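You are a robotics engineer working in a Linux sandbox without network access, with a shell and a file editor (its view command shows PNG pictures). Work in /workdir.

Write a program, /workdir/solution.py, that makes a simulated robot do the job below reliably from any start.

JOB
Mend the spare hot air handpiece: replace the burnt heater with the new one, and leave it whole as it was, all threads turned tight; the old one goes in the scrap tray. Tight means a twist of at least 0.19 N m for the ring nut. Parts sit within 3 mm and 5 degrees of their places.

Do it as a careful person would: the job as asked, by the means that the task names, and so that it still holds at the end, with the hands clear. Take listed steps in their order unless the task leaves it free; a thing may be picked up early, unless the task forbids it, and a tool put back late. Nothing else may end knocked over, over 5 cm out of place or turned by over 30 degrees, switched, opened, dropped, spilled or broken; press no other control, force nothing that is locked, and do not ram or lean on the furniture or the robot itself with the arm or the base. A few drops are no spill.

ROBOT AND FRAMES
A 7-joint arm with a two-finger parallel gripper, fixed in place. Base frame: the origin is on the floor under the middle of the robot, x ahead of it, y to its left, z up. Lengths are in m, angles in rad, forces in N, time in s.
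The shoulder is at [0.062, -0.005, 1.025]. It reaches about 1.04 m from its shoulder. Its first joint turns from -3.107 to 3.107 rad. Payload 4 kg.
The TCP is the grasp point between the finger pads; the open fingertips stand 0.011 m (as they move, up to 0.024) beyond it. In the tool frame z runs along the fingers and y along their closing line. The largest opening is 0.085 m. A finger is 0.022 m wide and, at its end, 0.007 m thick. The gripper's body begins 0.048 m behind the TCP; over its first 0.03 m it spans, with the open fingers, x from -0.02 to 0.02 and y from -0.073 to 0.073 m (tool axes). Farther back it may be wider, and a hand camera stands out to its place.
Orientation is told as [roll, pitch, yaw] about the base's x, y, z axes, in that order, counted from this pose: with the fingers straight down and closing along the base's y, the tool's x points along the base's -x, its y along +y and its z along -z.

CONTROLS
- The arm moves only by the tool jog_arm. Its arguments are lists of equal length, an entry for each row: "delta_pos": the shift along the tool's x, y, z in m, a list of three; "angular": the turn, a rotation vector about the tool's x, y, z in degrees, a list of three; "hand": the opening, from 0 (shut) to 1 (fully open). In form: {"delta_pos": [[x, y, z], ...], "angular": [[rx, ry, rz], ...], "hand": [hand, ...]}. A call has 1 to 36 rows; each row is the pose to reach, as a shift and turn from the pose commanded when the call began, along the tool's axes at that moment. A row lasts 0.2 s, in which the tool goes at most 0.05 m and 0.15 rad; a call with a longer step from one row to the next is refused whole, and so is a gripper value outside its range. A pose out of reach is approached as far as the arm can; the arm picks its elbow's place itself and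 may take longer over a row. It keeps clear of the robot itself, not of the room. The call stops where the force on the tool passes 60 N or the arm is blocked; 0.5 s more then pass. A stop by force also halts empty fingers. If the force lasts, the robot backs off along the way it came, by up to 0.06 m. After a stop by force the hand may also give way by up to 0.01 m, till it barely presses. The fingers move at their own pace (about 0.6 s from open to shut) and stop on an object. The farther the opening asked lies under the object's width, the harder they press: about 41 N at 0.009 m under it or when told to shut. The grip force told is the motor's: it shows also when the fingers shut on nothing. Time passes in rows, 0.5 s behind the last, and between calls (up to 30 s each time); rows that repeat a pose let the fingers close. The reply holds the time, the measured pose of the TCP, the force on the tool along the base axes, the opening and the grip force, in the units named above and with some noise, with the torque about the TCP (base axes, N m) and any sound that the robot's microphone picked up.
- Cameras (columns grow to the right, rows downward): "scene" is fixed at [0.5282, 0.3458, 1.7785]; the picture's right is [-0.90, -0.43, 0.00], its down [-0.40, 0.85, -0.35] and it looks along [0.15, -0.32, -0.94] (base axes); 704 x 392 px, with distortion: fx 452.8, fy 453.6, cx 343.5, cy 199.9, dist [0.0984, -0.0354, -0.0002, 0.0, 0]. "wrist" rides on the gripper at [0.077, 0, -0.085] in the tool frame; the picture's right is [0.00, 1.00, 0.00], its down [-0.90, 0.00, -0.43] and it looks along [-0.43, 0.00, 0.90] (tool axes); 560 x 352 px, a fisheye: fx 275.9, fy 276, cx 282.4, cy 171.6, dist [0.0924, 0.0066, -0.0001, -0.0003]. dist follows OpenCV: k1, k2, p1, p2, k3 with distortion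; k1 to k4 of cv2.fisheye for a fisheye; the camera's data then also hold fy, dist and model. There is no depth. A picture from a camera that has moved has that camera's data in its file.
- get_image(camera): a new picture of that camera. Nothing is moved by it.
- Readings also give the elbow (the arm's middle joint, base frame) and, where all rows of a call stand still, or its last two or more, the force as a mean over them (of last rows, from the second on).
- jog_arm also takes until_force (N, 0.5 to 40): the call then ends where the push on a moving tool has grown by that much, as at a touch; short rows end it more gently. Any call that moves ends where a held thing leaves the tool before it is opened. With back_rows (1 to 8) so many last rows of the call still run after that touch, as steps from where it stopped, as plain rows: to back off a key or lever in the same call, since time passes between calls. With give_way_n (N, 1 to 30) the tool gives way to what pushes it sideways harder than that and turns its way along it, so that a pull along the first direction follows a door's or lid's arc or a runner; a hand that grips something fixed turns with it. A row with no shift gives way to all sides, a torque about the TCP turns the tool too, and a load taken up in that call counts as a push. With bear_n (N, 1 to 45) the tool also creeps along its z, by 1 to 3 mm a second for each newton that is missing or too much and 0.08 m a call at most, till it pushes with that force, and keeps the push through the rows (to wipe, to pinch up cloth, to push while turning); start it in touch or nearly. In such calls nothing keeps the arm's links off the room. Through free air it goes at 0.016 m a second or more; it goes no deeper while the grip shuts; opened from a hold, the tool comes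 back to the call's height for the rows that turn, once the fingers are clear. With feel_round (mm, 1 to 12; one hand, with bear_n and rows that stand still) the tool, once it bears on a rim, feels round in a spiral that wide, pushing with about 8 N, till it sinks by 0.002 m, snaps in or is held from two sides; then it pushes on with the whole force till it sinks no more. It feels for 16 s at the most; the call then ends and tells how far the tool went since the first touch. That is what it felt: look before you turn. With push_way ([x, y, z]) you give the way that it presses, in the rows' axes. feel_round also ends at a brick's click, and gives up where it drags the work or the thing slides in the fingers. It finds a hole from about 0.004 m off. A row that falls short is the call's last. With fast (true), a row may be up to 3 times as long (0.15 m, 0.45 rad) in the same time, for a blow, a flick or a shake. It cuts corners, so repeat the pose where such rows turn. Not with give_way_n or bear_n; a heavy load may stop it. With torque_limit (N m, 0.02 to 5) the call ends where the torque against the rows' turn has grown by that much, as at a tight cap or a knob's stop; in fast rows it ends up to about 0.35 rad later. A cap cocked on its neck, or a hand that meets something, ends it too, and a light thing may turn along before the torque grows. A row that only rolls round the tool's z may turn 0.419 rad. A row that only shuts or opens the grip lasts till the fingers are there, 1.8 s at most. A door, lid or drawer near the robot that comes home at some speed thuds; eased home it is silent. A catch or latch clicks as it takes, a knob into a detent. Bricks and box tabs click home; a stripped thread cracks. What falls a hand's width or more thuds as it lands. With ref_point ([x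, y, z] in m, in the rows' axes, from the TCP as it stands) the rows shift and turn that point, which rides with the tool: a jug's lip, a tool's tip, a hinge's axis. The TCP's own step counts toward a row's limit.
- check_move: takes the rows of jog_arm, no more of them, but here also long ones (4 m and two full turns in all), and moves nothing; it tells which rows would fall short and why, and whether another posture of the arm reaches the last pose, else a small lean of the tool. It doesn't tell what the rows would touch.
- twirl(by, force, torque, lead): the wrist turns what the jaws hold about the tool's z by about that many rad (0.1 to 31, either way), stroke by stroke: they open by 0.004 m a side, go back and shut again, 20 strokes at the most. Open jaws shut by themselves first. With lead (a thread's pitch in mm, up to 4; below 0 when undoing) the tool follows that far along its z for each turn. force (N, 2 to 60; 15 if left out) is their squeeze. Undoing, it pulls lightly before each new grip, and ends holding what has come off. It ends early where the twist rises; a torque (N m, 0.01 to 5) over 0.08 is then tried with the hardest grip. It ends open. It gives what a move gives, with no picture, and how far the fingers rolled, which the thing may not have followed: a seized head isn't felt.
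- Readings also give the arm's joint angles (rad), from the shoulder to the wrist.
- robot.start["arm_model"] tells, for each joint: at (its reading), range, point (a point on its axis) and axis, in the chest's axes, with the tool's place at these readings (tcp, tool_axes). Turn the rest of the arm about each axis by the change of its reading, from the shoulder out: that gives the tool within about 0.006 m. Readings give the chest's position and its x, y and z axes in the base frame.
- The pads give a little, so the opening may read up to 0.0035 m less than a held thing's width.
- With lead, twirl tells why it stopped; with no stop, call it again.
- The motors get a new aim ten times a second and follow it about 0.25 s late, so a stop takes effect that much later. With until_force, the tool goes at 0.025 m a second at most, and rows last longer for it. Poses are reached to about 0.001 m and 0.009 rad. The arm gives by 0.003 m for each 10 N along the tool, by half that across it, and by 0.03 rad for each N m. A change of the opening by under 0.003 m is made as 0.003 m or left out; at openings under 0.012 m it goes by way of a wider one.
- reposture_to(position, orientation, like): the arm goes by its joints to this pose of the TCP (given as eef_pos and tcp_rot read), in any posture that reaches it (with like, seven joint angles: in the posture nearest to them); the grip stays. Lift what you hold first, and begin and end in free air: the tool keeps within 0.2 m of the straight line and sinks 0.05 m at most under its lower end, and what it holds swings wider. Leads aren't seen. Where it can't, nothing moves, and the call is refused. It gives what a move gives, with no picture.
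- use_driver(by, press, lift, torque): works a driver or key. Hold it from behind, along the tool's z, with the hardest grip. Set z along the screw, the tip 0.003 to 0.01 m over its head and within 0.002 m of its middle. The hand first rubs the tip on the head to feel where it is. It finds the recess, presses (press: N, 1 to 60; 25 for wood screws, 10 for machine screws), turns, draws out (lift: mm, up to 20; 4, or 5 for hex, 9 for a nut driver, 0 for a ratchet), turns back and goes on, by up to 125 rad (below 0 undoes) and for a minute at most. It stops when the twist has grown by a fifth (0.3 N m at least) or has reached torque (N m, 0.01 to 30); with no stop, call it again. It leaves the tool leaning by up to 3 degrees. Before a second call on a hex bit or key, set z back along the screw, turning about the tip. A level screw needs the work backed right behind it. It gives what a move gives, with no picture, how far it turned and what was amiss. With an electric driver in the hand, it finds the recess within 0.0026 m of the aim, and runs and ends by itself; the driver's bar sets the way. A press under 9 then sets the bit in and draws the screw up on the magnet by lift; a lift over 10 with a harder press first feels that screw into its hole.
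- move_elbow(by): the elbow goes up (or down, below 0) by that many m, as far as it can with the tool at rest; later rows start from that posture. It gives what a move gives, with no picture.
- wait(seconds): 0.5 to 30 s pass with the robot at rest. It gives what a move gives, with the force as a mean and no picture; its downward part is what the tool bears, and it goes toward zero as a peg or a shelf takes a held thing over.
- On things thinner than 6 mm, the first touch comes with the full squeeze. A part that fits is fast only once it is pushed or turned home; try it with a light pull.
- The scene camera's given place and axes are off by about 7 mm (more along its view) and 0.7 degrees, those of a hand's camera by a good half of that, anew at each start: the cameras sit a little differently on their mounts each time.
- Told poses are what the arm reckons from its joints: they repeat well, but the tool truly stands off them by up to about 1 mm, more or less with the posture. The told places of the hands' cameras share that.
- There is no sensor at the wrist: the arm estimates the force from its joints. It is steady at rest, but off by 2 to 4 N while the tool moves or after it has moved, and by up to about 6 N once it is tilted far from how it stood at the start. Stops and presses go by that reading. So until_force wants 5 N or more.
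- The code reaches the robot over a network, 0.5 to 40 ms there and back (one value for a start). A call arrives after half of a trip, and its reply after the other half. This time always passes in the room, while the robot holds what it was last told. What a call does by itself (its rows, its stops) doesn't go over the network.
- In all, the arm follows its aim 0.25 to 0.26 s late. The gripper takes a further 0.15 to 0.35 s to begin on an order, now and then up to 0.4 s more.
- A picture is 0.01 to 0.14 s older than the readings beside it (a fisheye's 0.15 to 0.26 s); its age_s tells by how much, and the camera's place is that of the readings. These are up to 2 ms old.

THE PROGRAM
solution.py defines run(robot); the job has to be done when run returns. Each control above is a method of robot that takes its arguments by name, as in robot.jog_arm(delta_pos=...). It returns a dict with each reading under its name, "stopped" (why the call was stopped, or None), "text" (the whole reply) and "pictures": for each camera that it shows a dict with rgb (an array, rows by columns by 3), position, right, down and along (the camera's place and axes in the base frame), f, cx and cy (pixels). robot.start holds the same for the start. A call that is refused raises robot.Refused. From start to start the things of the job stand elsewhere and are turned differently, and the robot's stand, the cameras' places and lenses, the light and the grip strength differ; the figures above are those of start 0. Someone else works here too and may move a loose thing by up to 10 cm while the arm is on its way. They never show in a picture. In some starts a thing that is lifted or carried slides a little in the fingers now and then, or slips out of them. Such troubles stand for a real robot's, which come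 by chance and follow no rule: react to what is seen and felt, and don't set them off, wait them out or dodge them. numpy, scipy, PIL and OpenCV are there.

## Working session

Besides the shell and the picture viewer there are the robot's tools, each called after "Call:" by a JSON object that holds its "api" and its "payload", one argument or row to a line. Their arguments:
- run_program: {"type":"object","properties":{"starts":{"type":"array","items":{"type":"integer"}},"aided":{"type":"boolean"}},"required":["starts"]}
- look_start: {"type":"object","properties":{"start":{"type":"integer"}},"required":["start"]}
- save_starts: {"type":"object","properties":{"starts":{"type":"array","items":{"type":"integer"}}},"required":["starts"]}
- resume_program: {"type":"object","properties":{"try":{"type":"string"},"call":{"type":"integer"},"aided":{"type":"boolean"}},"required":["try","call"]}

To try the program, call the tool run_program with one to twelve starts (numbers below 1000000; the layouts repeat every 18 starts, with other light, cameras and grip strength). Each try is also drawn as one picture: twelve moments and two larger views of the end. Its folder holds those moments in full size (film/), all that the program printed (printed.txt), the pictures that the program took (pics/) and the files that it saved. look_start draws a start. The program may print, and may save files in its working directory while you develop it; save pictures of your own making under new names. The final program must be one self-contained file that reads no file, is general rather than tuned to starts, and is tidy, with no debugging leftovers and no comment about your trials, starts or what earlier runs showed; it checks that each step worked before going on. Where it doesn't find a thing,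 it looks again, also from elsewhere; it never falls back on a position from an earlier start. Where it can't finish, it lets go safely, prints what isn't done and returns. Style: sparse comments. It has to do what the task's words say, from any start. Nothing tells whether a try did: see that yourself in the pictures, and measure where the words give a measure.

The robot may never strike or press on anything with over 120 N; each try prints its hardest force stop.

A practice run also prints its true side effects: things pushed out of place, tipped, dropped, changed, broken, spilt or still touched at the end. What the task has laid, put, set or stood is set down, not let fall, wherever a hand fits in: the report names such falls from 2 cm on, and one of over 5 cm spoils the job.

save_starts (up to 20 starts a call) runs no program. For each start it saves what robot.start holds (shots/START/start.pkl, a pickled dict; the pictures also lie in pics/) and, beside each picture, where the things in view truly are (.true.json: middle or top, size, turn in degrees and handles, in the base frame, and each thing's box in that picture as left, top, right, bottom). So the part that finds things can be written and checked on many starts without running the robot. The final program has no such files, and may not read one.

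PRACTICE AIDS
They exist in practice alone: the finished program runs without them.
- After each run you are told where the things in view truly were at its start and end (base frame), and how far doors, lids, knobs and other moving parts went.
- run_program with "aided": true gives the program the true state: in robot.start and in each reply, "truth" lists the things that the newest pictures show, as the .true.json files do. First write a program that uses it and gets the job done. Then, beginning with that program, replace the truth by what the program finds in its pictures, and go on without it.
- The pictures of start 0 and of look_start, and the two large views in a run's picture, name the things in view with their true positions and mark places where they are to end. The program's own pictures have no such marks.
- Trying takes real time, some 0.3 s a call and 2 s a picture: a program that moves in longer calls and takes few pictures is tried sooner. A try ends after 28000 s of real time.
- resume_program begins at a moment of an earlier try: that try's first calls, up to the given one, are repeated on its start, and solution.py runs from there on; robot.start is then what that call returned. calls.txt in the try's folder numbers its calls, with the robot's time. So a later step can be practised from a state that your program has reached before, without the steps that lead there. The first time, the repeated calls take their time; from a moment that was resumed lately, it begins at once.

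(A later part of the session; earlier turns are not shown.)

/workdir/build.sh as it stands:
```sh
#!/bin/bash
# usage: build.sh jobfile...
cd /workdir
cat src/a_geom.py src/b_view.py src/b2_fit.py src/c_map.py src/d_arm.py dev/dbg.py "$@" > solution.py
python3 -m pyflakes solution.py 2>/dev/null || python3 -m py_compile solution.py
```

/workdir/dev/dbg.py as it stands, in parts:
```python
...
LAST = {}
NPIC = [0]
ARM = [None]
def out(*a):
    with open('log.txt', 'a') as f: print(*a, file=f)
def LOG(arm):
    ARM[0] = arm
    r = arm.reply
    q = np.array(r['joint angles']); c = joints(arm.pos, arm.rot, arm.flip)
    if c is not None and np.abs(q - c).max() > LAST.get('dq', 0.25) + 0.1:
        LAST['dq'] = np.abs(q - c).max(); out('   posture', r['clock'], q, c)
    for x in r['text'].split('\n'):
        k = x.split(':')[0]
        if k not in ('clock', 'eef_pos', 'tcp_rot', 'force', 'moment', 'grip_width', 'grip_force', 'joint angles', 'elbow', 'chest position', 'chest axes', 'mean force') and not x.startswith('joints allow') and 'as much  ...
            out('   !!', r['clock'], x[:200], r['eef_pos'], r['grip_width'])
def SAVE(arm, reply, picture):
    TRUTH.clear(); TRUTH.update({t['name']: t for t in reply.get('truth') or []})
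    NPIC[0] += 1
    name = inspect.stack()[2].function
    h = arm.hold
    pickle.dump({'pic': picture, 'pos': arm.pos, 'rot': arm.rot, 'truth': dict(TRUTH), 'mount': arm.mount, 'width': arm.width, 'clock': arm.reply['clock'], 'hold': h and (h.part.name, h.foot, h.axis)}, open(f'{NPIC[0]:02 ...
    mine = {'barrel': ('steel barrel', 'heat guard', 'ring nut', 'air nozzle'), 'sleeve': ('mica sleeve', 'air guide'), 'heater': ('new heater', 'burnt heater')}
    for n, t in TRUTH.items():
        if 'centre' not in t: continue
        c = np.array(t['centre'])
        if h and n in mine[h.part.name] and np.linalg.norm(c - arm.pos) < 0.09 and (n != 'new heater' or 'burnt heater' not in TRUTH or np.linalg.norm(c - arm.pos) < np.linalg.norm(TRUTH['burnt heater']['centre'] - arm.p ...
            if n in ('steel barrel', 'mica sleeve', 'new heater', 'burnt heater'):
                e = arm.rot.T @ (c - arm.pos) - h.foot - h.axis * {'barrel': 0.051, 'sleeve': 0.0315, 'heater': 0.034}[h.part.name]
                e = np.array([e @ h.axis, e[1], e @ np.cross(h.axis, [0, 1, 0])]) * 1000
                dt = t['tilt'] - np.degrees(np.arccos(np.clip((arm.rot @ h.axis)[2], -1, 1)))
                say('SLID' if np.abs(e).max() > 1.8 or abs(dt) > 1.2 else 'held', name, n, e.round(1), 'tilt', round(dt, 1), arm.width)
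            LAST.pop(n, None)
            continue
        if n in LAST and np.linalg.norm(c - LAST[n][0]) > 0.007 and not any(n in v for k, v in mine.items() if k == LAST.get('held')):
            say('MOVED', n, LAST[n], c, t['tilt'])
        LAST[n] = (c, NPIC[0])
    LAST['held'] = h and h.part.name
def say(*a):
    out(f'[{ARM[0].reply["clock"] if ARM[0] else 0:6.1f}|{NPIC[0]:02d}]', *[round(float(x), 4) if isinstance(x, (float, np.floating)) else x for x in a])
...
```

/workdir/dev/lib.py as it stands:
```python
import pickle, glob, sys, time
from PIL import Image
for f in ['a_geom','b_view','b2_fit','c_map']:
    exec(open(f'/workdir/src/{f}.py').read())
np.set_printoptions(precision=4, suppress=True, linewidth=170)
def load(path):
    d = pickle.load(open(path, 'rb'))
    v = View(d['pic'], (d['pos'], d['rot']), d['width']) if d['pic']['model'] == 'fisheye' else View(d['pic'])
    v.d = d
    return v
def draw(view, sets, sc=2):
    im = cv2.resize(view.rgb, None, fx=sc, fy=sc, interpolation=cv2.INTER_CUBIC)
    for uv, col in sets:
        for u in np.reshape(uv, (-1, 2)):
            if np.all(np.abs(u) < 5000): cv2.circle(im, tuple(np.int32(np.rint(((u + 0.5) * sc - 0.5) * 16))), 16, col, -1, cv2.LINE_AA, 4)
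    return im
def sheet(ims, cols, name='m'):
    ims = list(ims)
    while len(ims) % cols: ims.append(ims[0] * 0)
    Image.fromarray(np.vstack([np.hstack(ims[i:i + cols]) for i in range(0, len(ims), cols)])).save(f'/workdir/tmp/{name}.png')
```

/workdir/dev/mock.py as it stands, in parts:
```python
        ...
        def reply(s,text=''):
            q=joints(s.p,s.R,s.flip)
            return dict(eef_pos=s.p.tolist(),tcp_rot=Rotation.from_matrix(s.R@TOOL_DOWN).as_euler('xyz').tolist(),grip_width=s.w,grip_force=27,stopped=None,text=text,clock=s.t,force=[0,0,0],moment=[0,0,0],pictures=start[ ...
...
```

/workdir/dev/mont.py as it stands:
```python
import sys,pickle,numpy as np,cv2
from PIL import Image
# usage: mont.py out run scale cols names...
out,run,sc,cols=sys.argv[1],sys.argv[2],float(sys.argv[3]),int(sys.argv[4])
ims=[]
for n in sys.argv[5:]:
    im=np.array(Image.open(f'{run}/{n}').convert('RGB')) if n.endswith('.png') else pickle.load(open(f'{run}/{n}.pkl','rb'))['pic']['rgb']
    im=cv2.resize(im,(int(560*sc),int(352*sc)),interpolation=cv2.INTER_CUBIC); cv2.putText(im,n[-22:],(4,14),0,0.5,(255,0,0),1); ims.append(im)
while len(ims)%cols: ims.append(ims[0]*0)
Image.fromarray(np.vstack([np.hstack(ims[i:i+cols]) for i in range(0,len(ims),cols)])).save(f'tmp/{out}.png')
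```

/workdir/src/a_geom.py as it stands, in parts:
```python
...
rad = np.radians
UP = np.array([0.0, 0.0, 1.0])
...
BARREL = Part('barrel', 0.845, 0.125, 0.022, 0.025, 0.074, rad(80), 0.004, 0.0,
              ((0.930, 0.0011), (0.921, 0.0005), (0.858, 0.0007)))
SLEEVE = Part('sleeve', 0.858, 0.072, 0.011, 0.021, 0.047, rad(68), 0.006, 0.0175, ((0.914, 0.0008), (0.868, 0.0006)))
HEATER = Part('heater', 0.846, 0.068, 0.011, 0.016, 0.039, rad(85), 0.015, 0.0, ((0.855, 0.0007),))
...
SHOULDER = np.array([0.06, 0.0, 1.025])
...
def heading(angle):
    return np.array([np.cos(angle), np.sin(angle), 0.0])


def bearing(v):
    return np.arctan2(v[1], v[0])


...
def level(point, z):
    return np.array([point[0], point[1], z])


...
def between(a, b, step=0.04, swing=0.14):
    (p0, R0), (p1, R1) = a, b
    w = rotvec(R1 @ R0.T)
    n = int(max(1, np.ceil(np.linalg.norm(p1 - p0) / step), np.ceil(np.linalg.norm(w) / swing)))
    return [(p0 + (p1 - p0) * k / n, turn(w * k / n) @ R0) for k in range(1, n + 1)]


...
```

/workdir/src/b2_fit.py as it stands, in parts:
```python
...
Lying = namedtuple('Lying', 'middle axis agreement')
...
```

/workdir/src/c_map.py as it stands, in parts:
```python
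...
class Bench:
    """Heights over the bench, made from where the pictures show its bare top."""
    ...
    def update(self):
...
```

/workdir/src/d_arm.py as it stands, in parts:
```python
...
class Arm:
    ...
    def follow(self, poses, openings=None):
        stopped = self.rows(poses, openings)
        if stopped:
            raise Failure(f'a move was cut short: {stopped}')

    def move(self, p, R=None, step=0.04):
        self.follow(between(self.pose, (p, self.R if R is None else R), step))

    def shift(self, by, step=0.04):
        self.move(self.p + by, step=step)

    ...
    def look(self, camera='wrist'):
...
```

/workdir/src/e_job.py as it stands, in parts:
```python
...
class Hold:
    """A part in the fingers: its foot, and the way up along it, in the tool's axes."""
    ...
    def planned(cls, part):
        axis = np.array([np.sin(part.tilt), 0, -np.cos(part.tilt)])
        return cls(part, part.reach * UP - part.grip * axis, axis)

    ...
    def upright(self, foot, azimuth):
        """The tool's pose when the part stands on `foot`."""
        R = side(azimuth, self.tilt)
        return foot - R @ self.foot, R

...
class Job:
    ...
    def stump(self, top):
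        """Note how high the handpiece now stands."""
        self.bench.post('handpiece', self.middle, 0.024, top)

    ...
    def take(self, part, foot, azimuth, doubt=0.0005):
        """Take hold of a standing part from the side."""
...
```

View /workdir/tmp/m.png

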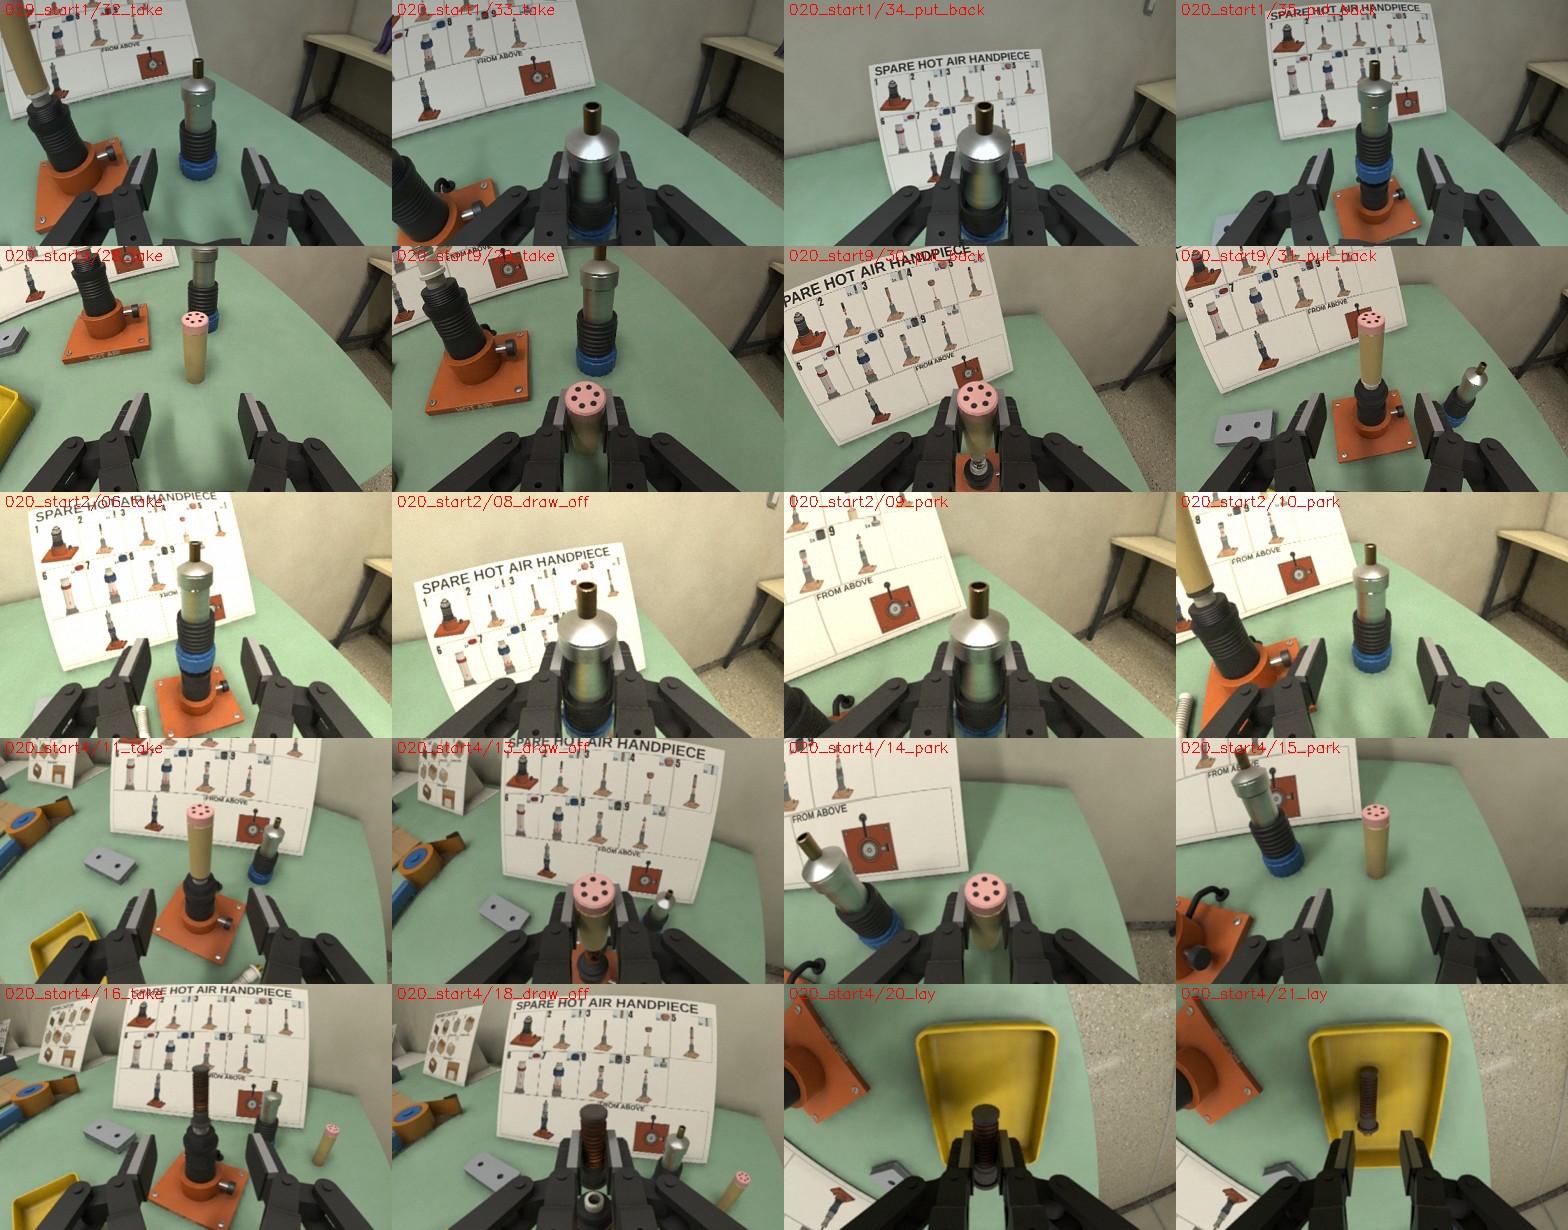

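```bash
cd /workdir && python3 dev/mont.py m runs/024_start36 1.0 3 06_take 07_draw_off 08_park 09_park 10_run 11_run
```

```text
(no output)
```

View /workdir/tmp/m.png

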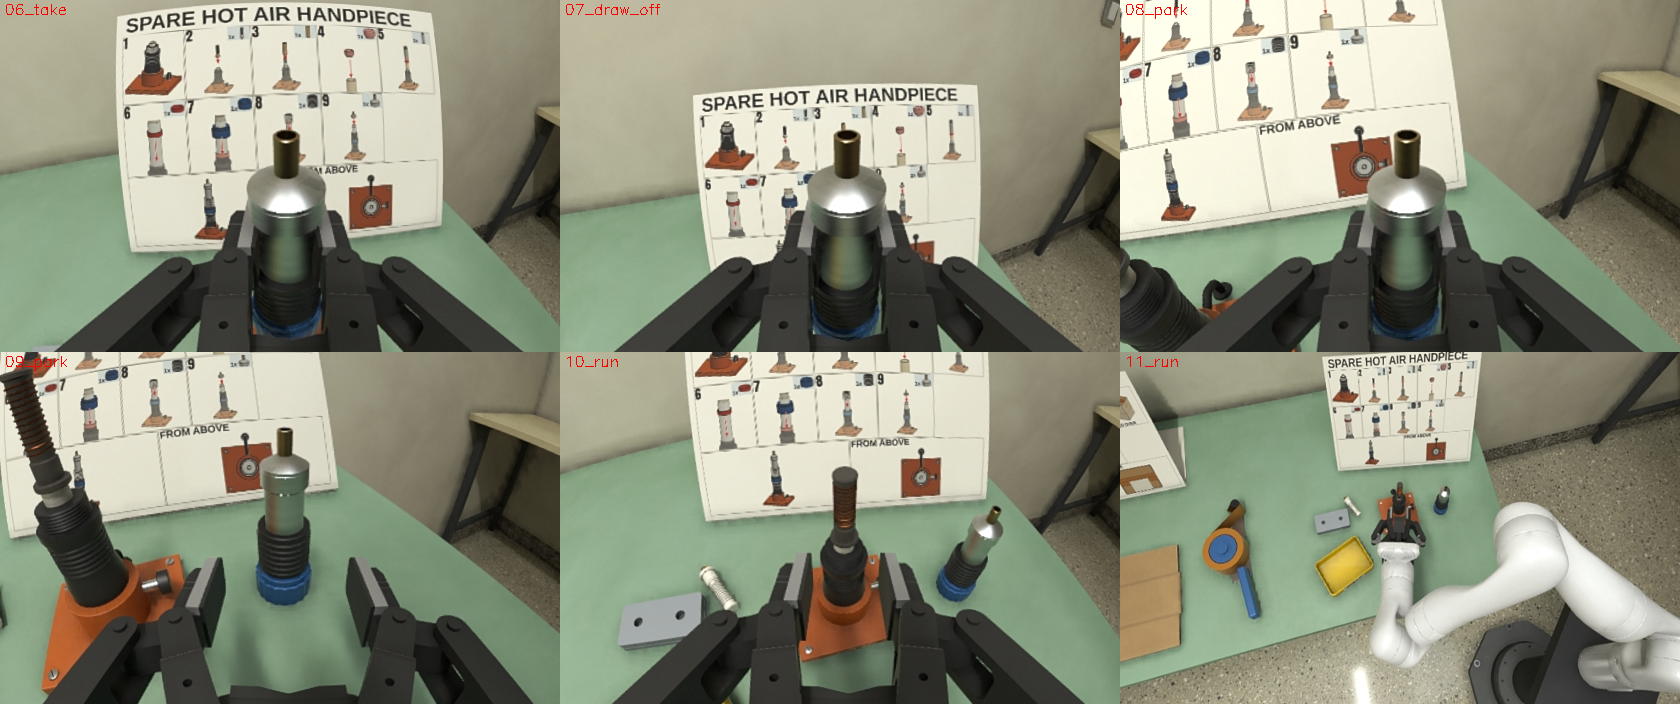

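```bash
cd /workdir && sed -n 44,68p runs/024_start36/calls.txt | tr '\n' ';'; python3 - <<'EOF'
p='dev/dbg.py'; s=open(p).read()
s=s.replace('''    r = arm.reply
''','''    r = arm.reply
    NCALL[0] += 1
    with open('replies.txt', 'a') as f:
        print(NCALL[0], r['clock'], '>'.join(x.function for x in inspect.stack(0)[2:8][::-1] if x.function not in ('rows', 'follow', 'run', 'do', '<module>')), np.array(r['eef_pos']) * 1000, 'cmd', (arm.p * 1000).round(1), 'F', r['force'], 'M', r['moment'], r['grip_width'], r['grip_force'], 'stopped' if r['stopped'] else '', file=f)
''',1).replace("NPIC = [0]\n","NPIC = [0]\nNCALL = [0]\n").replace("    NPIC[0] += 1\n","    NPIC[0] += 1; NCALL[0] += 1\n")
s+='''
def KEEP(job, name):
    d = {k: v for k, v in job.__dict__.items() if k in ('middle', 'angle', 'work', 'arc', 'undone', 'nut_top', 'tray')}
    h = job.arm.hold
    pickle.dump(dict(job=d, heater=job.heater and tuple(job.heater), parked={k.name: v for k, v in job.parked.items()}, bare=job.bench.bare, corner=job.bench.grid.corner, posts=job.bench.posts,
                     arm={k: getattr(job.arm, k) for k in ('p', 'R', 'opening', 'heater_fast', 'mount')}, hold=h and dict(h.__dict__, part=h.part.name), call=NCALL[0]), open(f'state_{name}.pk', 'wb'))
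    say('KEEP', name, 'call', NCALL[0])
def RESTORE(robot, path):
    s = pickle.load(open(path, 'rb')); job = Job(robot); parts = {p.name: p for p in (BARREL, SLEEVE, HEATER)}
    job.__dict__.update(s['job']); job.arm.__dict__.update(s['arm']); job.heater = s['heater'] and Lying(*s['heater'])
    job.parked = {parts[k]: v for k, v in s['parked'].items()}
    job.bench = Bench(job.middle); job.bench.grid.xy += s['corner'] - job.bench.grid.corner; job.bench.grid.corner = s['corner']
    job.bench.bare, job.bench.posts = s['bare'], s['posts']; job.bench.update()
    if s['hold']:
        job.arm.hold = Hold.__new__(Hold); job.arm.hold.__dict__.update(s['hold'], part=parts[s['hold']['part']])
    NCALL[0] = s['call']
    return job
'''
open(p,'w').write(s)
EOF
cat > dev/x4.py <<'EOF'

def run(robot):
    job = Job(robot); arm = job.arm
    job.middle = np.array([0.7013, -0.0543, 0.74]); job.work = bearing(job.middle - SHOULDER) + rad(125)
    job.bench = Bench(job.middle); job.bench.height[:] = 0.78; job.stump(0.975)
    arm.opening = 0.066
    job.take(BARREL, level(job.middle, BARREL.seat), job.work)
    say('hold', arm.hold.foot, arm.hold.axis, np.degrees(arm.hold.tilt))
    axes = np.array([heading(job.work), heading(job.work + np.pi / 2), UP])
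    for z in list(np.arange(0.003, 0.03, 0.003)) + list(np.arange(0.03, 0.11, 0.008)):
        arm.move(*arm.hold.upright(level(job.middle, BARREL.seat + z), job.work))
        say(z, (axes @ (arm.foot - level(job.middle, BARREL.seat)) * 1000).round(1), axes @ arm.reply['force'], np.degrees(axes @ (arm.rot @ arm.hold.axis)).round(2))
    arm.look('scene')
    arm.shift(0.06 * heading(job.work)); arm.look()
EOF
./build.sh src/e_job.py dev/x4.py
```

```text
44 140.2 s jog_arm;45 143.2 s jog_arm;46 143.9 s jog_arm;47 144.7 s jog_arm;48 150.4 s jog_arm;49 153.5 s jog_arm;50 154.3 s jog_arm;51 155.1 s jog_arm;52 157.0 s jog_arm;53 158.3 s jog_arm;54 159.9 s jog_arm;55 162.6 s jog_arm;56 163.9 s jog_arm;57 164.7 s jog_arm;58 165.4 s jog_arm;59 166.1 s jog_arm;60 166.8 s jog_arm;61 167.6 s jog_arm;62 168.3 s jog_arm;63 169.0 s jog_arm;64 170.8 s jog_arm;65 171.8 s wait;66 171.8 s get_image;67 173.3 s jog_arm;68 176.4 s jog_arm;
```

Call:
{"api": "resume_program", "payload": {
  "try": "024_start36",
  "call": 53,
  "aided": true
}}

```text
start 36: the program ran to its end; ended at 187 s after 34 calls; force stops 0; side effects: hw barrel is still touched; picture: runs/025_start36/film.png
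truly, at the start (base frame, m): steel barrel middle [0.701, -0.057, 0.896], turned -135.0 degrees; heat guard middle [0.701, -0.057, 0.879], turned -135.0 degrees; new heater middle [0.831, 0.002, 0.749], turned -107.0 degrees; ring nut middle [0.701, -0.057, 0.849], turned -135.0 degrees; air nozzle middle [0.701, -0.057, 0.953], turned -135.0 degrees; scrap top [0.754, 0.154, 0.744], turned -113.0 degrees
truly, at the end (base frame, m): steel barrel middle [0.672, -0.006, 0.998], turned -135.0 degrees; heat guard middle [0.671, -0.007, 0.981], turned -47.0 degrees; new heater middle [0.831, 0.002, 0.749], turned -107.0 degrees; ring nut middle [0.671, -0.006, 0.951], turned -47.0 degrees; air nozzle middle [0.672, -0.006, 1.056], turned -135.0 degrees; scrap top [0.754, 0.154, 0.744], turned -113.0 degrees; scrap tray middle [0.754, 0.154, 0.755], turned -113.0 degrees; heater stand middle [0.856, 0.07, 0.748], turned -135.0 degrees; leaflet middle [0.817, -0.267, 0.873], turned -144.0 degrees
```

```bash
cd /workdir && cat runs/025_start36/log.txt | cut -c1-200; cat runs/025_start36/replies.txt | head -16 | cut -c1-220;  python3 dev/mont.py m runs/025_start36 1.0 2 02_run 03_run
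```

```text
   posture 159.9 [-0.517  0.922 -0.428  2.356  0.08  -1.169  0.38 ] [-0.1956  0.8531  0.      2.368   0.1925 -1.212   0.0177]
[ 169.6|01] SLID take steel barrel [0.1 2.6 3.1] tilt -0.1 0.0243
[ 169.6|01] hold [-0.0728  0.      0.0174] [ 0.9844  0.     -0.1759] 79.8703
[ 170.4|01] 0.003 [ 0.  -0.   3.1] [-0.236   3.3755 -0.5   ] [ 0.06  0.   57.3 ]
[ 171.1|01] 0.006 [-0.1 -0.3  5.3] [-1.3156  3.3089 -0.5   ] [ 0.11 -0.02 57.3 ]
[ 171.9|01] 0.009 [-0.1 -0.4  6.6] [-0.6239  2.907  -0.6   ] [ 0.11 -0.02 57.3 ]
[ 172.6|01] 0.012 [-0.1 -0.2 11.7] [-2.0412  2.4583 -0.5   ] [ 0.11 -0.   57.3 ]
[ 173.3|01] 0.015 [ 0.  -0.4 15.1] [-1.5446  2.5168 -1.1   ] [ 0.11 -0.   57.3 ]
[ 174.0|01] 0.018 [-0.3 -0.4 18.3] [-2.6803  1.5575 -0.6   ] [ 0.11  0.   57.3 ]
[ 174.8|01] 0.021 [-0.1 -0.3 21. ] [-2.373   2.8825 -0.4   ] [ 0.11 -0.02 57.3 ]
[ 175.5|01] 0.024 [-0.2 -0.5 23.8] [-2.0657  4.2075  0.1   ] [ 0.11  0.   57.3 ]
[ 176.2|01] 0.027 [-0.3 -0.2 26.6] [-2.1358  3.0916 -0.6   ] [ 0.11 -0.03 57.3 ]
[ 177.0|01] 0.03 [-0.4 -0.3 30.3] [-3.0788  3.0612  0.5   ] [ 0.11  0.02 57.3 ]
[ 177.7|01] 0.038 [-0.4 -0.2 37.7] [-1.8905  2.7177 -0.8   ] [ 0.11 -0.04 57.3 ]
[ 178.4|01] 0.046 [-0.3 -0.2 45.8] [-1.3939  2.7762  0.6   ] [ 0.11 -0.02 57.3 ]
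[ 179.1|01] 0.054 [-0.5 -0.3 54.2] [-1.1123  2.2656 -0.3   ] [ 0.11 -0.02 57.3 ]
[ 179.9|01] 0.062 [-0.7 -0.5 62.5] [-2.3649  2.2994  0.    ] [ 0.11  0.02 57.3 ]
[ 180.6|01] 0.07 [-0.7 -0.3 70.7] [-1.6533  2.9269  1.1   ] [ 0.11 -0.04 57.3 ]
[ 181.3|01] 0.078 [-1.  -0.4 78.5] [-1.818   2.4443  0.6   ] [ 0.11 -0.02 57.3 ]
[ 182.1|01] 0.086 [-1.3 -0.4 87. ] [-1.5084  2.3801 -0.7   ] [ 0.11 -0.02 57.3 ]
[ 182.8|01] 0.094 [-1.4 -0.4 94.6] [-0.8167  1.9781  0.3   ] [ 0.11 -0.02 57.3 ]
[ 183.5|01] 0.102 [ -0.9  -0.6 102.5] [-2.0833  1.7888  0.3   ] [ 0.11 -0.04 57.3 ]
[ 184.5|02] SLID run steel barrel [-0.4  1.9  2.7] tilt -0.1 0.0243
[ 186.6|03] SLID run steel barrel [-0.5  1.2  2.9] tilt -0.1 0.0243
1 159.9 take>fingers [626.9 -55.8 857.4] cmd [626.7 -55.8 857.4] F [-0.4, 0.1, -0.9] M [-0.07, -0.12, 0.04] 0.0605 0.0 
2 162.6 take>travel [664.6   9.7 919.3] cmd [626.7 -55.8 857.4] F [-1.5, -4.6, 0.1] M [0.08, -0.04, 0.4] 0.0605 0.0 
3 164.0 take>settle>move [699.8 -51.2 919.5] cmd [664.2   9.6 919.7] F [-2.1, -3.6, 0.1] M [-0.1, 0.12, 0.54] 0.0605 0.0 
4 164.7 take>settle>move [699.7 -51.1 919.4] cmd [699.3 -50.9 919.7] F [-2.0, -3.5, 0.0] M [-0.12, 0.11, 0.51] 0.0605 0.1 
5 165.4 take>settle>move [699.7 -51.1 919.5] cmd [699.1 -50.7 919.8] F [-2.0, -3.6, 0.1] M [-0.11, 0.11, 0.53] 0.0605 0.1 
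6 166.1 take>settle>move [699.7 -51.1 919.5] cmd [699.  -50.7 919.9] F [-2.0, -3.5, 0.1] M [-0.12, 0.11, 0.52] 0.0605 0.0 
7 166.9 take>settle>move [699.7 -51.1 919.5] cmd [698.9 -50.6 919.9] F [-2.0, -3.6, 0.1] M [-0.11, 0.11, 0.53] 0.0605 0.0 
8 168.6 take>close_on>fingers [699.6 -50.3 919.7] cmd [698.8 -50.6 920. ] F [-3.1, -2.6, -0.1] M [0.0, 0.09, 0.58] 0.0243 30.5 
9 169.6 _run_module_as_main>_run_code>take>look [699.5 -50.3 919.6] cmd [698.8 -50.6 920. ] F [-2.8, -3.3, -0.1] M [-0.03, 0.08, 0.58] 0.0243 30.7 
11 170.4 _run_code>move [699.1 -50.5 922.8] cmd [698.8 -50.6 920. ] F [-2.8, -1.9, -0.5] M [0.05, 0.07, 0.32] 0.0243 30.8 
12 171.1 _run_code>move [699.4 -50.4 925. ] cmd [699.1 -50.6 922.7] F [-2.2, -2.8, -0.5] M [0.08, 0.07, 0.26] 0.0243 30.5 
13 171.9 _run_code>move [699.5 -50.3 926.3] cmd [699.1 -50.6 925.7] F [-2.2, -2.0, -0.6] M [0.46, 0.07, 0.4] 0.0243 30.8 
14 172.6 _run_code>move [699.3 -50.4 931.4] cmd [699.1 -50.6 928.7] F [-1.1, -3.0, -0.5] M [0.09, 0.2, 0.36] 0.0243 31.0 
15 173.3 _run_code>move [699.4 -50.2 934.8] cmd [699.1 -50.6 931.7] F [-1.4, -2.6, -1.1] M [-0.05, 0.22, 0.26] 0.0243 31.0 
16 174.0 _run_code>move [699.5 -50.5 938. ] cmd [699.1 -50.6 934.7] F [0.0, -3.1, -0.6] M [0.04, 0.15, 0.19] 0.0243 31.1 
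17 174.8 _run_code>move [699.4 -50.4 940.7] cmd [699.1 -50.6 937.7] F [-1.3, -3.5, -0.4] M [0.03, 0.18, 0.41] 0.0243 30.8 
```

View /workdir/tmp/m.png

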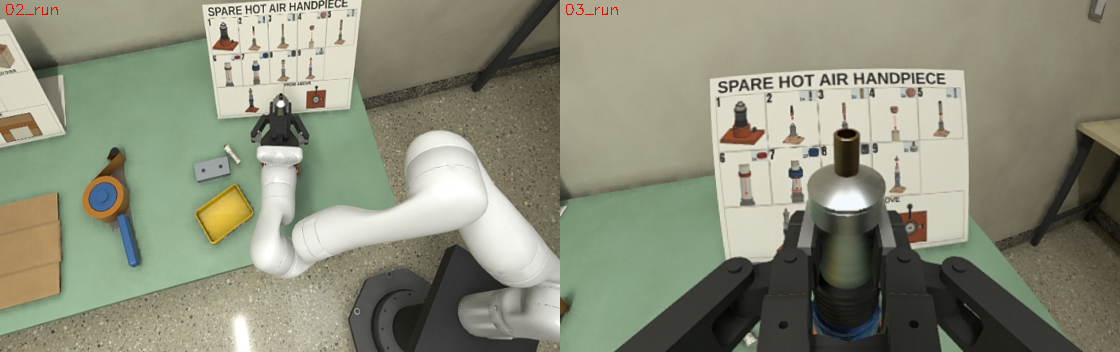

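```bash
cd /workdir && tail -32 dev/x3.py; head -50 runs/023_start2/log.txt | cut -c1-200
```

```text
def run(robot):
    job = Job(robot); arm = job.arm
    arm.opening = 0.0
    job.middle = np.array([0.6295, -0.0572, 0.74]); job.ahead = bearing(job.middle - SHOULDER); job.work = job.ahead + rad(125)
    job.hold = hold = Hold(BARREL, np.array([-0.07244878450536994, 0.0, 0.016987337610938638]), np.array([0.984762217905225, 0.0, -0.17390622239121312]))
    R = side(job.work, hold.tilt)
    o, left = heading(job.work), heading(job.work + np.pi / 2)
    def where():
        e = job.foot() - job.middle
        return np.array([e @ o * 1000, e @ left * 1000, job.foot()[2] * 1000]).round(2)

    def err():
        e = job.foot() - (arm.p + arm.R @ hold.foot); t = arm.pos - arm.p
        w = rotvec(arm.rot @ arm.R.T)
        return np.array([e @ o, e @ left, e[2]]).round(5) * 1000, np.array([t @ o, t @ left, t[2]]).round(5) * 1000, np.degrees([w @ o, w @ left, w[2]]).round(2)
    def go(a, b, z, **k):
        arm.rows(between(arm.pose, hold.upright(level(job.middle + 0.001 * (a * o + b * left), z), job.work), 0.008), **k)
        say(a, b, z, k, *err(), arm.q)

    go(0, 0, 0.95)
    for b in (0, 0.25, 0.5, 0.75, 1.0, 1.25, 1.5, 1.25, 1.0, 0.75, 0.5, 0.25, 0):
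        go(0, b, 0.95); arm.look()
    for a in (0.25, 0.5, 0.75, 1.0, 1.25, 1.5, 0):
        go(a, 0, 0.95); arm.look()
    for k in range(3):
        go(0, 0, 0.97); go(0, 0, 0.95); arm.look()
        go(0, 0, 0.94); go(0, 0, 0.95); arm.look()
[ 354.2|00] 0 0 0.95 {} [ 0.45 -0.5  -0.39] [ 0.6  -0.36 -0.4 ] [-0.09  0.11  0.36] [ 0.524  0.745  0.084  1.782 -1.66  -1.351  0.627]
[ 354.9|00] 0 0 0.95 {} [ 0.6  -0.56  0.  ] [ 0.6  -0.36  0.  ] [-0.14  0.    0.3 ] [ 0.524  0.744  0.084  1.782 -1.66  -1.351  0.628]
[ 356.6|01] 0 0.25 0.95 {} [ 0.6  -0.81 -0.1 ] [ 0.6  -0.61 -0.1 ] [-0.14  0.    0.3 ] [ 0.524  0.745  0.084  1.782 -1.66  -1.351  0.628]
[ 358.4|02] 0 0.5 0.95 {} [ 0.6  -1.06 -0.1 ] [ 0.6  -0.86 -0.1 ] [-0.14  0.    0.3 ] [ 0.524  0.745  0.084  1.782 -1.66  -1.351  0.628]
[ 360.1|03] 0 0.75 0.95 {} [ 0.34 -0.13 -0.2 ] [ 0.34  0.07 -0.2 ] [-0.14  0.    0.3 ] [ 0.524  0.744  0.084  1.785 -1.66  -1.351  0.625]
[ 361.8|04] 0 1.0 0.95 {} [ 0.34 -0.38 -0.3 ] [ 0.34 -0.18 -0.3 ] [-0.14  0.    0.3 ] [ 0.524  0.744  0.084  1.785 -1.66  -1.351  0.625]
[ 363.6|05] 0 1.25 0.95 {} [ 0.34 -0.63 -0.2 ] [ 0.34 -0.43 -0.2 ] [-0.14  0.    0.3 ] [ 0.524  0.744  0.084  1.785 -1.66  -1.351  0.625]
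[ 365.3|06] 0 1.5 0.95 {} [ 0.21  0.11 -0.5 ] [ 0.21  0.31 -0.5 ] [-0.14  0.    0.3 ] [ 0.524  0.742  0.084  1.789 -1.658 -1.349  0.621]
[ 367.0|07] 0 1.25 0.95 {} [ 0.3   0.31 -0.5 ] [ 0.3   0.51 -0.5 ] [-0.14  0.    0.3 ] [ 0.524  0.742  0.084  1.789 -1.66  -1.351  0.623]
[ 368.8|08] 0 1.0 0.95 {} [ 0.21 -0.42 -0.8 ] [ 0.21 -0.22 -0.8 ] [-0.14  0.    0.3 ] [ 0.524  0.744  0.084  1.785 -1.66  -1.351  0.625]
[ 370.5|09] 0 0.75 0.95 {} [ 0.12 -0.12 -0.8 ] [ 0.12  0.08 -0.8 ] [-0.14  0.    0.3 ] [ 0.524  0.744  0.084  1.785 -1.66  -1.351  0.625]
[ 372.2|10] 0 0.5 0.95 {} [ 0.12  0.13 -0.8 ] [ 0.12  0.33 -0.8 ] [-0.14  0.    0.3 ] [ 0.524  0.744  0.084  1.785 -1.66  -1.351  0.625]
[ 374.0|11] 0 0.25 0.95 {} [ 0.16 -0.57  0.4 ] [ 0.16 -0.36  0.4 ] [-0.14  0.    0.3 ] [ 0.524  0.744  0.084  1.782 -1.662 -1.351  0.628]
[ 375.7|12] 0 0 0.95 {} [ 0.16 -0.32  0.3 ] [ 0.16 -0.11  0.3 ] [-0.14  0.    0.3 ] [ 0.524  0.744  0.084  1.782 -1.66  -1.351  0.628]
[ 377.5|13] 0.25 0 0.95 {} [-0.09 -0.32  0.3 ] [-0.09 -0.11  0.3 ] [-0.14  0.    0.3 ] [ 0.524  0.744  0.084  1.782 -1.66  -1.351  0.628]
[ 379.2|14] 0.5 0 0.95 {} [-0.34 -0.32  0.3 ] [-0.34 -0.11  0.3 ] [-0.14  0.    0.3 ] [ 0.524  0.744  0.084  1.782 -1.66  -1.351  0.628]
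[ 381.0|15] 0.75 0 0.95 {} [-0.59 -0.32  0.3 ] [-0.59 -0.11  0.3 ] [-0.14  0.    0.3 ] [ 0.524  0.744  0.084  1.782 -1.66  -1.351  0.628]
[ 382.7|16] 1.0 0 0.95 {} [-0.84 -0.32  0.3 ] [-0.84 -0.11  0.3 ] [-0.14  0.    0.3 ] [ 0.524  0.744  0.084  1.782 -1.66  -1.351  0.628]
[ 384.4|17] 1.25 0 0.95 {} [ 0.07 -0.5   0.  ] [ 0.07 -0.3   0.  ] [-0.14  0.    0.3 ] [ 0.525  0.744  0.084  1.782 -1.662 -1.353  0.628]
[ 386.2|18] 1.5 0 0.95 {} [-0.4  -0.49  0.  ] [-0.4  -0.29  0.  ] [-0.14  0.    0.3 ] [ 0.525  0.744  0.084  1.782 -1.662 -1.353  0.628]
[ 387.9|19] 0 0 0.95 {} [-0.01 -0.22 -0.1 ] [-0.01 -0.02 -0.1 ] [-0.14  0.    0.3 ] [ 0.524  0.745  0.084  1.782 -1.66  -1.351  0.628]
[ 390.1|20] 0 0 0.97 {} [-0.74 -0.59  0.4 ] [-0.74 -0.29  0.4 ] [-0.21  0.    0.29] [ 0.522  0.705  0.086  1.772 -1.667 -1.354  0.677]
[ 391.2|20] 0 0 0.95 {} [-0.7  -0.32 -0.49] [-0.56 -0.17 -0.5 ] [-0.09  0.11  0.48] [ 0.524  0.745  0.087  1.784 -1.66  -1.347  0.627]
[ 393.1|21] 0 0 0.94 {} [-0.74 -0.24  0.21] [-0.59 -0.03  0.2 ] [-0.14  0.11  0.41] [ 0.524  0.764  0.089  1.785 -1.656 -1.344  0.604]
[ 394.0|21] 0 0 0.95 {} [-0.68 -0.22  0.6 ] [-0.68  0.02  0.6 ] [-0.17  0.    0.3 ] [ 0.524  0.742  0.087  1.782 -1.66  -1.347  0.628]
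[ 396.2|22] 0 0 0.97 {} [-1.15 -0.2   0.71] [-1.08  0.12  0.7 ] [-0.23  0.06  0.46] [ 0.524  0.703  0.089  1.773 -1.669 -1.353  0.677]
[ 397.3|22] 0 0 0.95 {} [-1.14 -0.07 -0.09] [-0.99  0.08 -0.1 ] [-0.1   0.11  0.3 ] [ 0.525  0.744  0.091  1.784 -1.66  -1.346  0.627]
[ 399.2|23] 0 0 0.94 {} [-0.29 -1.    0.01] [-0.14 -0.86  0.  ] [-0.09  0.11  0.3 ] [ 0.513  0.764  0.07   1.784 -1.651 -1.356  0.606]
[ 400.1|23] 0 0 0.95 {} [-0.2 -0.4  0.6] [-0.2  -0.14  0.6 ] [-0.18  0.    0.35] [ 0.513  0.742  0.07   1.782 -1.655 -1.358  0.628]
[ 402.3|24] 0 0 0.97 {} [-0.33 -0.51  0.5 ] [-0.33 -0.18  0.5 ] [-0.23  0.    0.41] [ 0.513  0.703  0.07   1.772 -1.663 -1.363  0.677]
[ 403.4|24] 0 0 0.95 {} [-0.38 -0.12 -0.09] [-0.23 -0.   -0.1 ] [-0.07  0.11  0.36] [ 0.515  0.745  0.073  1.782 -1.655 -1.358  0.627]
[ 405.3|25] 0 0 0.94 {} [-0.67 -0.45 -0.09] [-0.52 -0.3  -0.1 ] [-0.09  0.11  0.36] [ 0.515  0.764  0.073  1.785 -1.651 -1.354  0.602]
[ 406.2|25] 0 0 0.95 {} [-0.59 -0.31  0.6 ] [-0.59 -0.03  0.6 ] [-0.19  0.    0.41] [ 0.515  0.742  0.073  1.782 -1.656 -1.356  0.628]
```

```bash
cd /workdir && cat > /tmp/a.py <<'EOF'
exec(open('/workdir/dev/lib.py').read())
for run,mid in (('024_start36',[0.7013,-0.0543]),('024_start41',[0.6652,0.0495]),('024_start44',[0.63,-0.057]),('024_start38',[0.63,-0.0576])):
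    mid=level(mid,0); work=bearing(mid-SHOULDER)+rad(125); axes=np.array([heading(work),heading(work+np.pi/2),UP])
    for f in sorted(glob.glob(f'runs/{run}/*.pkl')):
        if 'take' in f or 'draw' in f:
            d=pickle.load(open(f,'rb')); n,foot,axis=d['hold']
            print(f,n,'tcp',(axes@(d['pos']-mid)*1000).round(1),'foot',(axes@(d['pos']+d['rot']@foot-mid)*1000).round(1),np.degrees(axes[:2]@(d['rot']@axis)).round(2),(foot*1000).round(1))
EOF
python3 /tmp/a.py
```

```text
runs/024_start36/06_take.pkl barrel tcp [  3.9  -0.6 919.8] foot [  0.1  -0.5 845. ] [-0.   -0.14] [-73.    0.   16.8]
runs/024_start36/07_draw_off.pkl barrel tcp [   2.9    1.1 1028.4] foot [ -0.9   1.3 953.6] [ 0.   -0.19] [-73.    0.   16.8]
runs/024_start41/06_take.pkl barrel tcp [  4.2   0.2 919.7] foot [ -0.    0.1 844.9] [-0.    0.02] [-72.9  -0.   17.4]
runs/024_start41/07_draw_off.pkl barrel tcp [   5.6    0.5 1029. ] foot [  1.4   0.6 954.2] [-0.   -0.04] [-72.9  -0.   17.4]
runs/024_start41/10_take.pkl sleeve tcp [  5.5   0.  906.9] foot [ -0.    0.2 858. ] [-0.   -0.24] [-43.3  -0.   23.4]
runs/024_start41/11_draw_off.pkl sleeve tcp [  6.1  -0.3 986.5] foot [  0.6  -0.1 937.6] [ 0.   -0.26] [-43.3  -0.   23.4]
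runs/024_start41/14_take.pkl heater tcp [ 15.    0.1 886.6] foot [ -0.    0.3 846. ] [-0.   -0.12] [-39.1  -0.   18.5]
runs/024_start41/15_draw_off.pkl heater tcp [ 15.5   0.7 919.6] foot [  0.4   0.8 879. ] [-0.   -0.12] [-39.1  -0.   18.5]
runs/024_start41/34_take.pkl sleeve tcp [107.6 123.9 789.9] foot [101.9 123.8 740. ] [ 0.   -0.09] [-43.5   0.   25. ]
runs/024_start41/39_take.pkl barrel tcp [  9.2 128.7 815.2] foot [  5.  129.6 740. ] [-0.03 -0.24] [-73.2  -0.   17.9]
runs/024_start44/06_take.pkl barrel tcp [  4.3   0.  919.7] foot [  0.   -0.1 845. ] [0.   0.16] [-72.9   0.   17. ]
runs/024_start44/07_draw_off.pkl barrel tcp [   4.1    0.1 1028.5] foot [ -0.2  -0.1 953.8] [0.   0.16] [-72.9   0.   17. ]
runs/024_start44/10_take.pkl sleeve tcp [  5.7   0.2 907.4] foot [  0.    0.5 858. ] [ 0.  -0.3] [-43.7  -0.   23.7]
runs/024_start44/11_draw_off.pkl sleeve tcp [  6.3   0.2 987.5] foot [  0.6   0.5 938.1] [-0.  -0.3] [-43.7  -0.   23.7]
runs/024_start44/14_take.pkl heater tcp [ 14.8  -0.  886.6] foot [  0.   -0.1 846. ] [-0.    0.12] [-39.2   0.   18.2]
runs/024_start44/15_draw_off.pkl heater tcp [ 14.6  -0.7 919.5] foot [ -0.1  -0.9 878.9] [0.   0.16] [-39.2   0.   18.2]
runs/024_start38/06_take.pkl barrel tcp [  3.8   0.  920.3] foot [ -0.   -0.3 845. ] [0.   0.23] [-73.5   0.   16.9]
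runs/024_start38/07_draw_off.pkl barrel tcp [   5.5    0.6 1028.7] foot [  1.7   0.3 953.4] [0.   0.24] [-73.5   0.   16.9]
runs/024_start38/10_take.pkl sleeve tcp [  5.5   0.  907.2] foot [ -0.    0.1 858. ] [ 0.   -0.15] [-43.6  -0.   23.5]
runs/024_start38/11_draw_off.pkl sleeve tcp [  5.8  -1.2 986.3] foot [  0.2  -1.1 937.1] [ 0.   -0.15] [-43.6  -0.   23.5]
runs/024_start38/14_take.pkl heater tcp [ 15.2   0.3 886.5] foot [ -0.    0.2 845.9] [0.  0.2] [-39.1  -0.   18.7]
runs/024_start38/15_draw_off.pkl heater tcp [ 16.1  -0.4 919.3] foot [  0.8  -0.5 878.7] [0.06 0.19] [-39.1  -0.   18.7]
```

```bash
cd /workdir && cat > dev/x4.py <<'EOF'

def run(robot):
    job = Job(robot); arm = job.arm
    arm.opening = 0.066
    work = bearing(-arm.R[:, 2]); hold = Hold.planned(BARREL)
    mid = arm.p + 0.0 * heading(work); work = bearing(mid - SHOULDER) + rad(125)
    arm.move(level(mid, 1.03)); arm.move(*hold.upright(level(mid, 0.97), work))
    axes = np.array([heading(work - rad(125)), heading(work - rad(35)), UP])
    def err(z): return axes @ (arm.pos + arm.rot @ hold.foot - level(mid, z)) * 1000
    for name, gain, tw, rows in (('open', 0, 0, 1), ('closed', 0.8, 0, 1), ('screw', 0, 0.015, 1), ('screwclosed', 0.7, 0.015, 1), ('screw3', 0.7, 0.015, 3), ('closed3', 0.7, 0, 3)):
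        for d in (1, -1):
            E = []; bias = np.zeros(3); n = 15 // rows
            for k in range(n + 1):
                z = 0.97 + (0.075 if d < 0 else 0) + d * 0.005 * k * rows
                az = work + tw * (k * rows if d > 0 else 15 - k * rows)
                p, R = hold.upright(level(mid, z), az)
                arm.move(p - bias, R, 0.0055)
                e = err(z); E.append(e)
                bias += gain * (e[:2] @ axes[:2]) / 1000
            E = np.array(E)
            say(name, d, 'rad', E[:, 0].round(1), 'tan', E[:, 1].round(1), 'z', E[:, 2].std().round(2), 'q3', arm.reply['joint angles'][2])
    for amp in (0.02, 0.0):
        for trial in range(3):
            arm.move(*hold.upright(level(mid + 0.01 * heading(trial * 2), 1.0), work))
            E = []; bias = np.zeros(3)
            for k in range(6):
                p, R = hold.upright(level(mid, 0.99), work)
                a, M = hold.upright(level(mid, 0.993), work - amp)
                arm.follow(between(arm.pose, (a - bias, M)) + [(p - bias, R)])
                e = err(0.99); E.append(e); bias += 0.8 * (e[:2] @ axes[:2]) / 1000
            E = np.array(E)
            say('settle', amp, 'rad', E[:, 0].round(1), 'tan', E[:, 1].round(1))
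EOF
./build.sh src/e_job.py dev/x4.py; grep -n "" runs/024_start41/calls.txt | sed -n 52,64p | tr '\n' ';'
```

```text
52:52 150.9 s jog_arm;53:53 151.6 s jog_arm;54:54 154.1 s jog_arm;55:55 155.6 s jog_arm;56:56 156.5 s jog_arm;57:57 158.9 s jog_arm;58:58 160.4 s jog_arm;59:59 161.1 s jog_arm;60:60 161.8 s jog_arm;61:61 162.5 s jog_arm;62:62 163.2 s jog_arm;63:63 163.9 s jog_arm;64:64 164.6 s jog_arm;
```

Call:
{"api": "resume_program", "payload": {
  "try": "024_start36",
  "call": 53,
  "aided": true
}}

```text
start 36: the program ran to its end; ended at 320 s after 196 calls; force stops 0; side effects: none; picture: runs/026_start36/film.png
truly, at the start (base frame, m): steel barrel middle [0.701, -0.057, 0.896], turned -135.0 degrees; heat guard middle [0.701, -0.057, 0.879], turned -135.0 degrees; new heater middle [0.831, 0.002, 0.749], turned -107.0 degrees; ring nut middle [0.701, -0.057, 0.849], turned -135.0 degrees; air nozzle middle [0.701, -0.057, 0.953], turned -135.0 degrees; scrap top [0.754, 0.154, 0.744], turned -113.0 degrees
truly, at the end (base frame, m): steel barrel middle [0.701, -0.058, 0.896], turned -135.0 degrees; heat guard middle [0.701, -0.058, 0.885], turned -47.0 degrees; new heater middle [0.831, 0.002, 0.749], turned -107.0 degrees; ring nut middle [0.701, -0.057, 0.855], turned -47.0 degrees; air nozzle middle [0.701, -0.058, 0.953], turned -135.0 degrees; scrap top [0.754, 0.154, 0.744], turned -113.0 degrees; leaflet middle [0.817, -0.267, 0.873], turned -144.0 degrees; scrap tray middle [0.754, 0.154, 0.755], turned -113.0 degrees; heater stand middle [0.856, 0.07, 0.748], turned -135.0 degrees
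```

```bash
cd /workdir && cut -c1-260 runs/026_start36/log.txt
```

```text
   posture 160.0 [-0.677  0.368 -0.6    2.262  0.024 -0.548  0.215] [-0.1947  0.3     0.      2.2781  0.3236 -0.5864 -0.1854]
[ 174.1|00] open 1 rad [0.5 0.7 0.6 0.8 0.8 0.6 0.8 0.8 0.9 0.8 1.  0.6 0.6 0.5 0.6 0.7] tan [0.2 0.1 0.3 0.3 0.3 0.4 0.3 0.4 0.4 0.5 0.3 0.1 0.3 0.4 0.4 0.4] z 0.29 q3 -0.051
[ 185.8|00] open -1 rad [0.7 0.6 0.5 0.4 0.5 0.6 0.2 0.3 0.3 0.2 0.1 0.2 0.2 0.1 0.7 0.7] tan [ 0.4  0.1  0.1  0.   0.5  0.2  0.5  0.4  0.1  0.2  0.5  0.3  0.5  0.3 -0.3 -0.2] z 0.25 q3 -0.035
[ 197.4|00] closed 1 rad [ 0.7 -0.   0.3  0.1  0.1 -0.2 -0.1 -0.2 -0.  -0.3  0.4  0.3  0.2 -0.5  0.3  0.4] tan [-0.2  0.7 -0.1 -0.1 -0.2 -0.1 -0.1 -0.1 -0.3 -0.2  0.3  0.   0.3 -0.4  0.3  0.4] z 0.32 q3 -0.038
[ 209.1|00] closed -1 rad [ 0.3  0.1  0.2  0.3 -0.  -0.1  0.4  0.2 -0.5  0.2 -0.   0.   0.3 -0.7  0.4 -0.4] tan [ 0.3 -0.1  0.1  0.1  0.3 -0.9  0.4  0.  -0.5  0.6 -1.   0.8 -0.6  0.5 -0.6  0.9] z 0.42 q3 -0.047
[ 220.8|00] screw 1 rad [ 0.4  0.1  0.5  0.3  0.4 -0.1 -0.1  0.4 -0.  -0.4 -0.1 -0.2  0.2  0.  -0.5 -0.5] tan [-0.1 -0.3 -0.  -0.3 -0.2 -0.5 -0.2 -0.2 -0.3 -0.2 -0.1  0.1  0.  -0.2 -0.7 -0.7] z 0.37 q3 -0.061
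[ 232.6|00] screw -1 rad [-0.4 -0.2  0.1 -0.  -0.2  0.2 -0.1  0.2  0.4  0.2  0.6  0.3  0.6  0.4  0.2  0.5] tan [-0.5 -0.3  0.5 -0.4 -0.4 -0.5 -0.7 -0.6 -0.  -0.2  0.2 -0.1  0.2  0.  -0.  -0. ] z 0.35 q3 -0.031
[ 244.2|00] screwclosed 1 rad [ 0.3  0.2  0.6 -0.3 -0.2  0.3  0.1 -0.6 -0.   0.1 -0.2  0.1  0.   0.2 -0.3  0.1] tan [-0.2 -0.1  0.5 -0.2 -0.1 -0.7  0.1  0.   0.7 -0.3 -0.6 -0.3  0.   0.5 -0.1  0.4] z 0.49 q3 -0.072
[ 256.2|00] screwclosed -1 rad [ 1.  -0.2 -0.9 -0.4  0.9  0.4  0.3  0.1 -0.3 -0.5  0.5 -0.2 -0.6  0.3 -0.2 -0.3] tan [-0.6 -0.1  0.9 -0.1 -0.8  0.5 -0.1 -0.1  0.  -0.3 -0.1  0.6 -0.2  0.5 -0.1  0.1] z 0.38 q3 -0.04
[ 262.6|00] screw3 1 rad [-0.4  0.9 -0.3 -0.2  0.1  0.5] tan [-0.1  0.2 -0.4 -0.4  0.3 -0.7] z 0.46 q3 -0.054
[ 269.0|00] screw3 -1 rad [ 0.5  0.5 -0.7 -0.4  0.6  0.4] tan [-0.1 -0.1  0.3 -0.5  0.8  0.2] z 0.24 q3 -0.049
[ 275.3|00] closed3 1 rad [ 0.3  0.2 -0.1 -0.2  0.3 -0.1] tan [ 0.1  0.5 -0.  -0.  -1.   0.2] z 0.39 q3 -0.052
[ 281.7|00] closed3 -1 rad [-0.2  0.7  0.  -0.1 -0.1 -0.2] tan [ 0.1 -0.3  0.5  0.1  0.1 -0.1] z 0.34 q3 -0.037
[ 288.0|00] settle 0.02 rad [ 0.1  0.3 -0.3  0.4  0.4 -0.5] tan [ 0.5 -0.6  0.1 -0.4 -0.3  0.6]
[ 294.3|00] settle 0.02 rad [ 0.3 -0.  -0.1 -0.3  0.7 -0.3] tan [-0.2  0.   0.3  0.2 -0.6  0.7]
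[ 300.6|00] settle 0.02 rad [ 0.4  0.6 -0.5  0.1 -0.3  0.6] tan [ 0.4 -0.9  0.7  0.2 -0.4  0.5]
[ 306.9|00] settle 0.0 rad [ 0.1  0.2 -0.1 -0.  -0.2  0.7] tan [ 0.4  0.4 -1.   0.7 -0.7 -0.2]
[ 313.2|00] settle 0.0 rad [ 0.7 -0.2 -0.1  0.6 -0.4  0.3] tan [-0.1  0.  -0.3  0.2 -0.3 -0. ]
[ 319.5|00] settle 0.0 rad [-0.2  0.2  0.2  0.1  0.1  0.1] tan [0.2 0.1 0.1 0.  0.  0. ]
```

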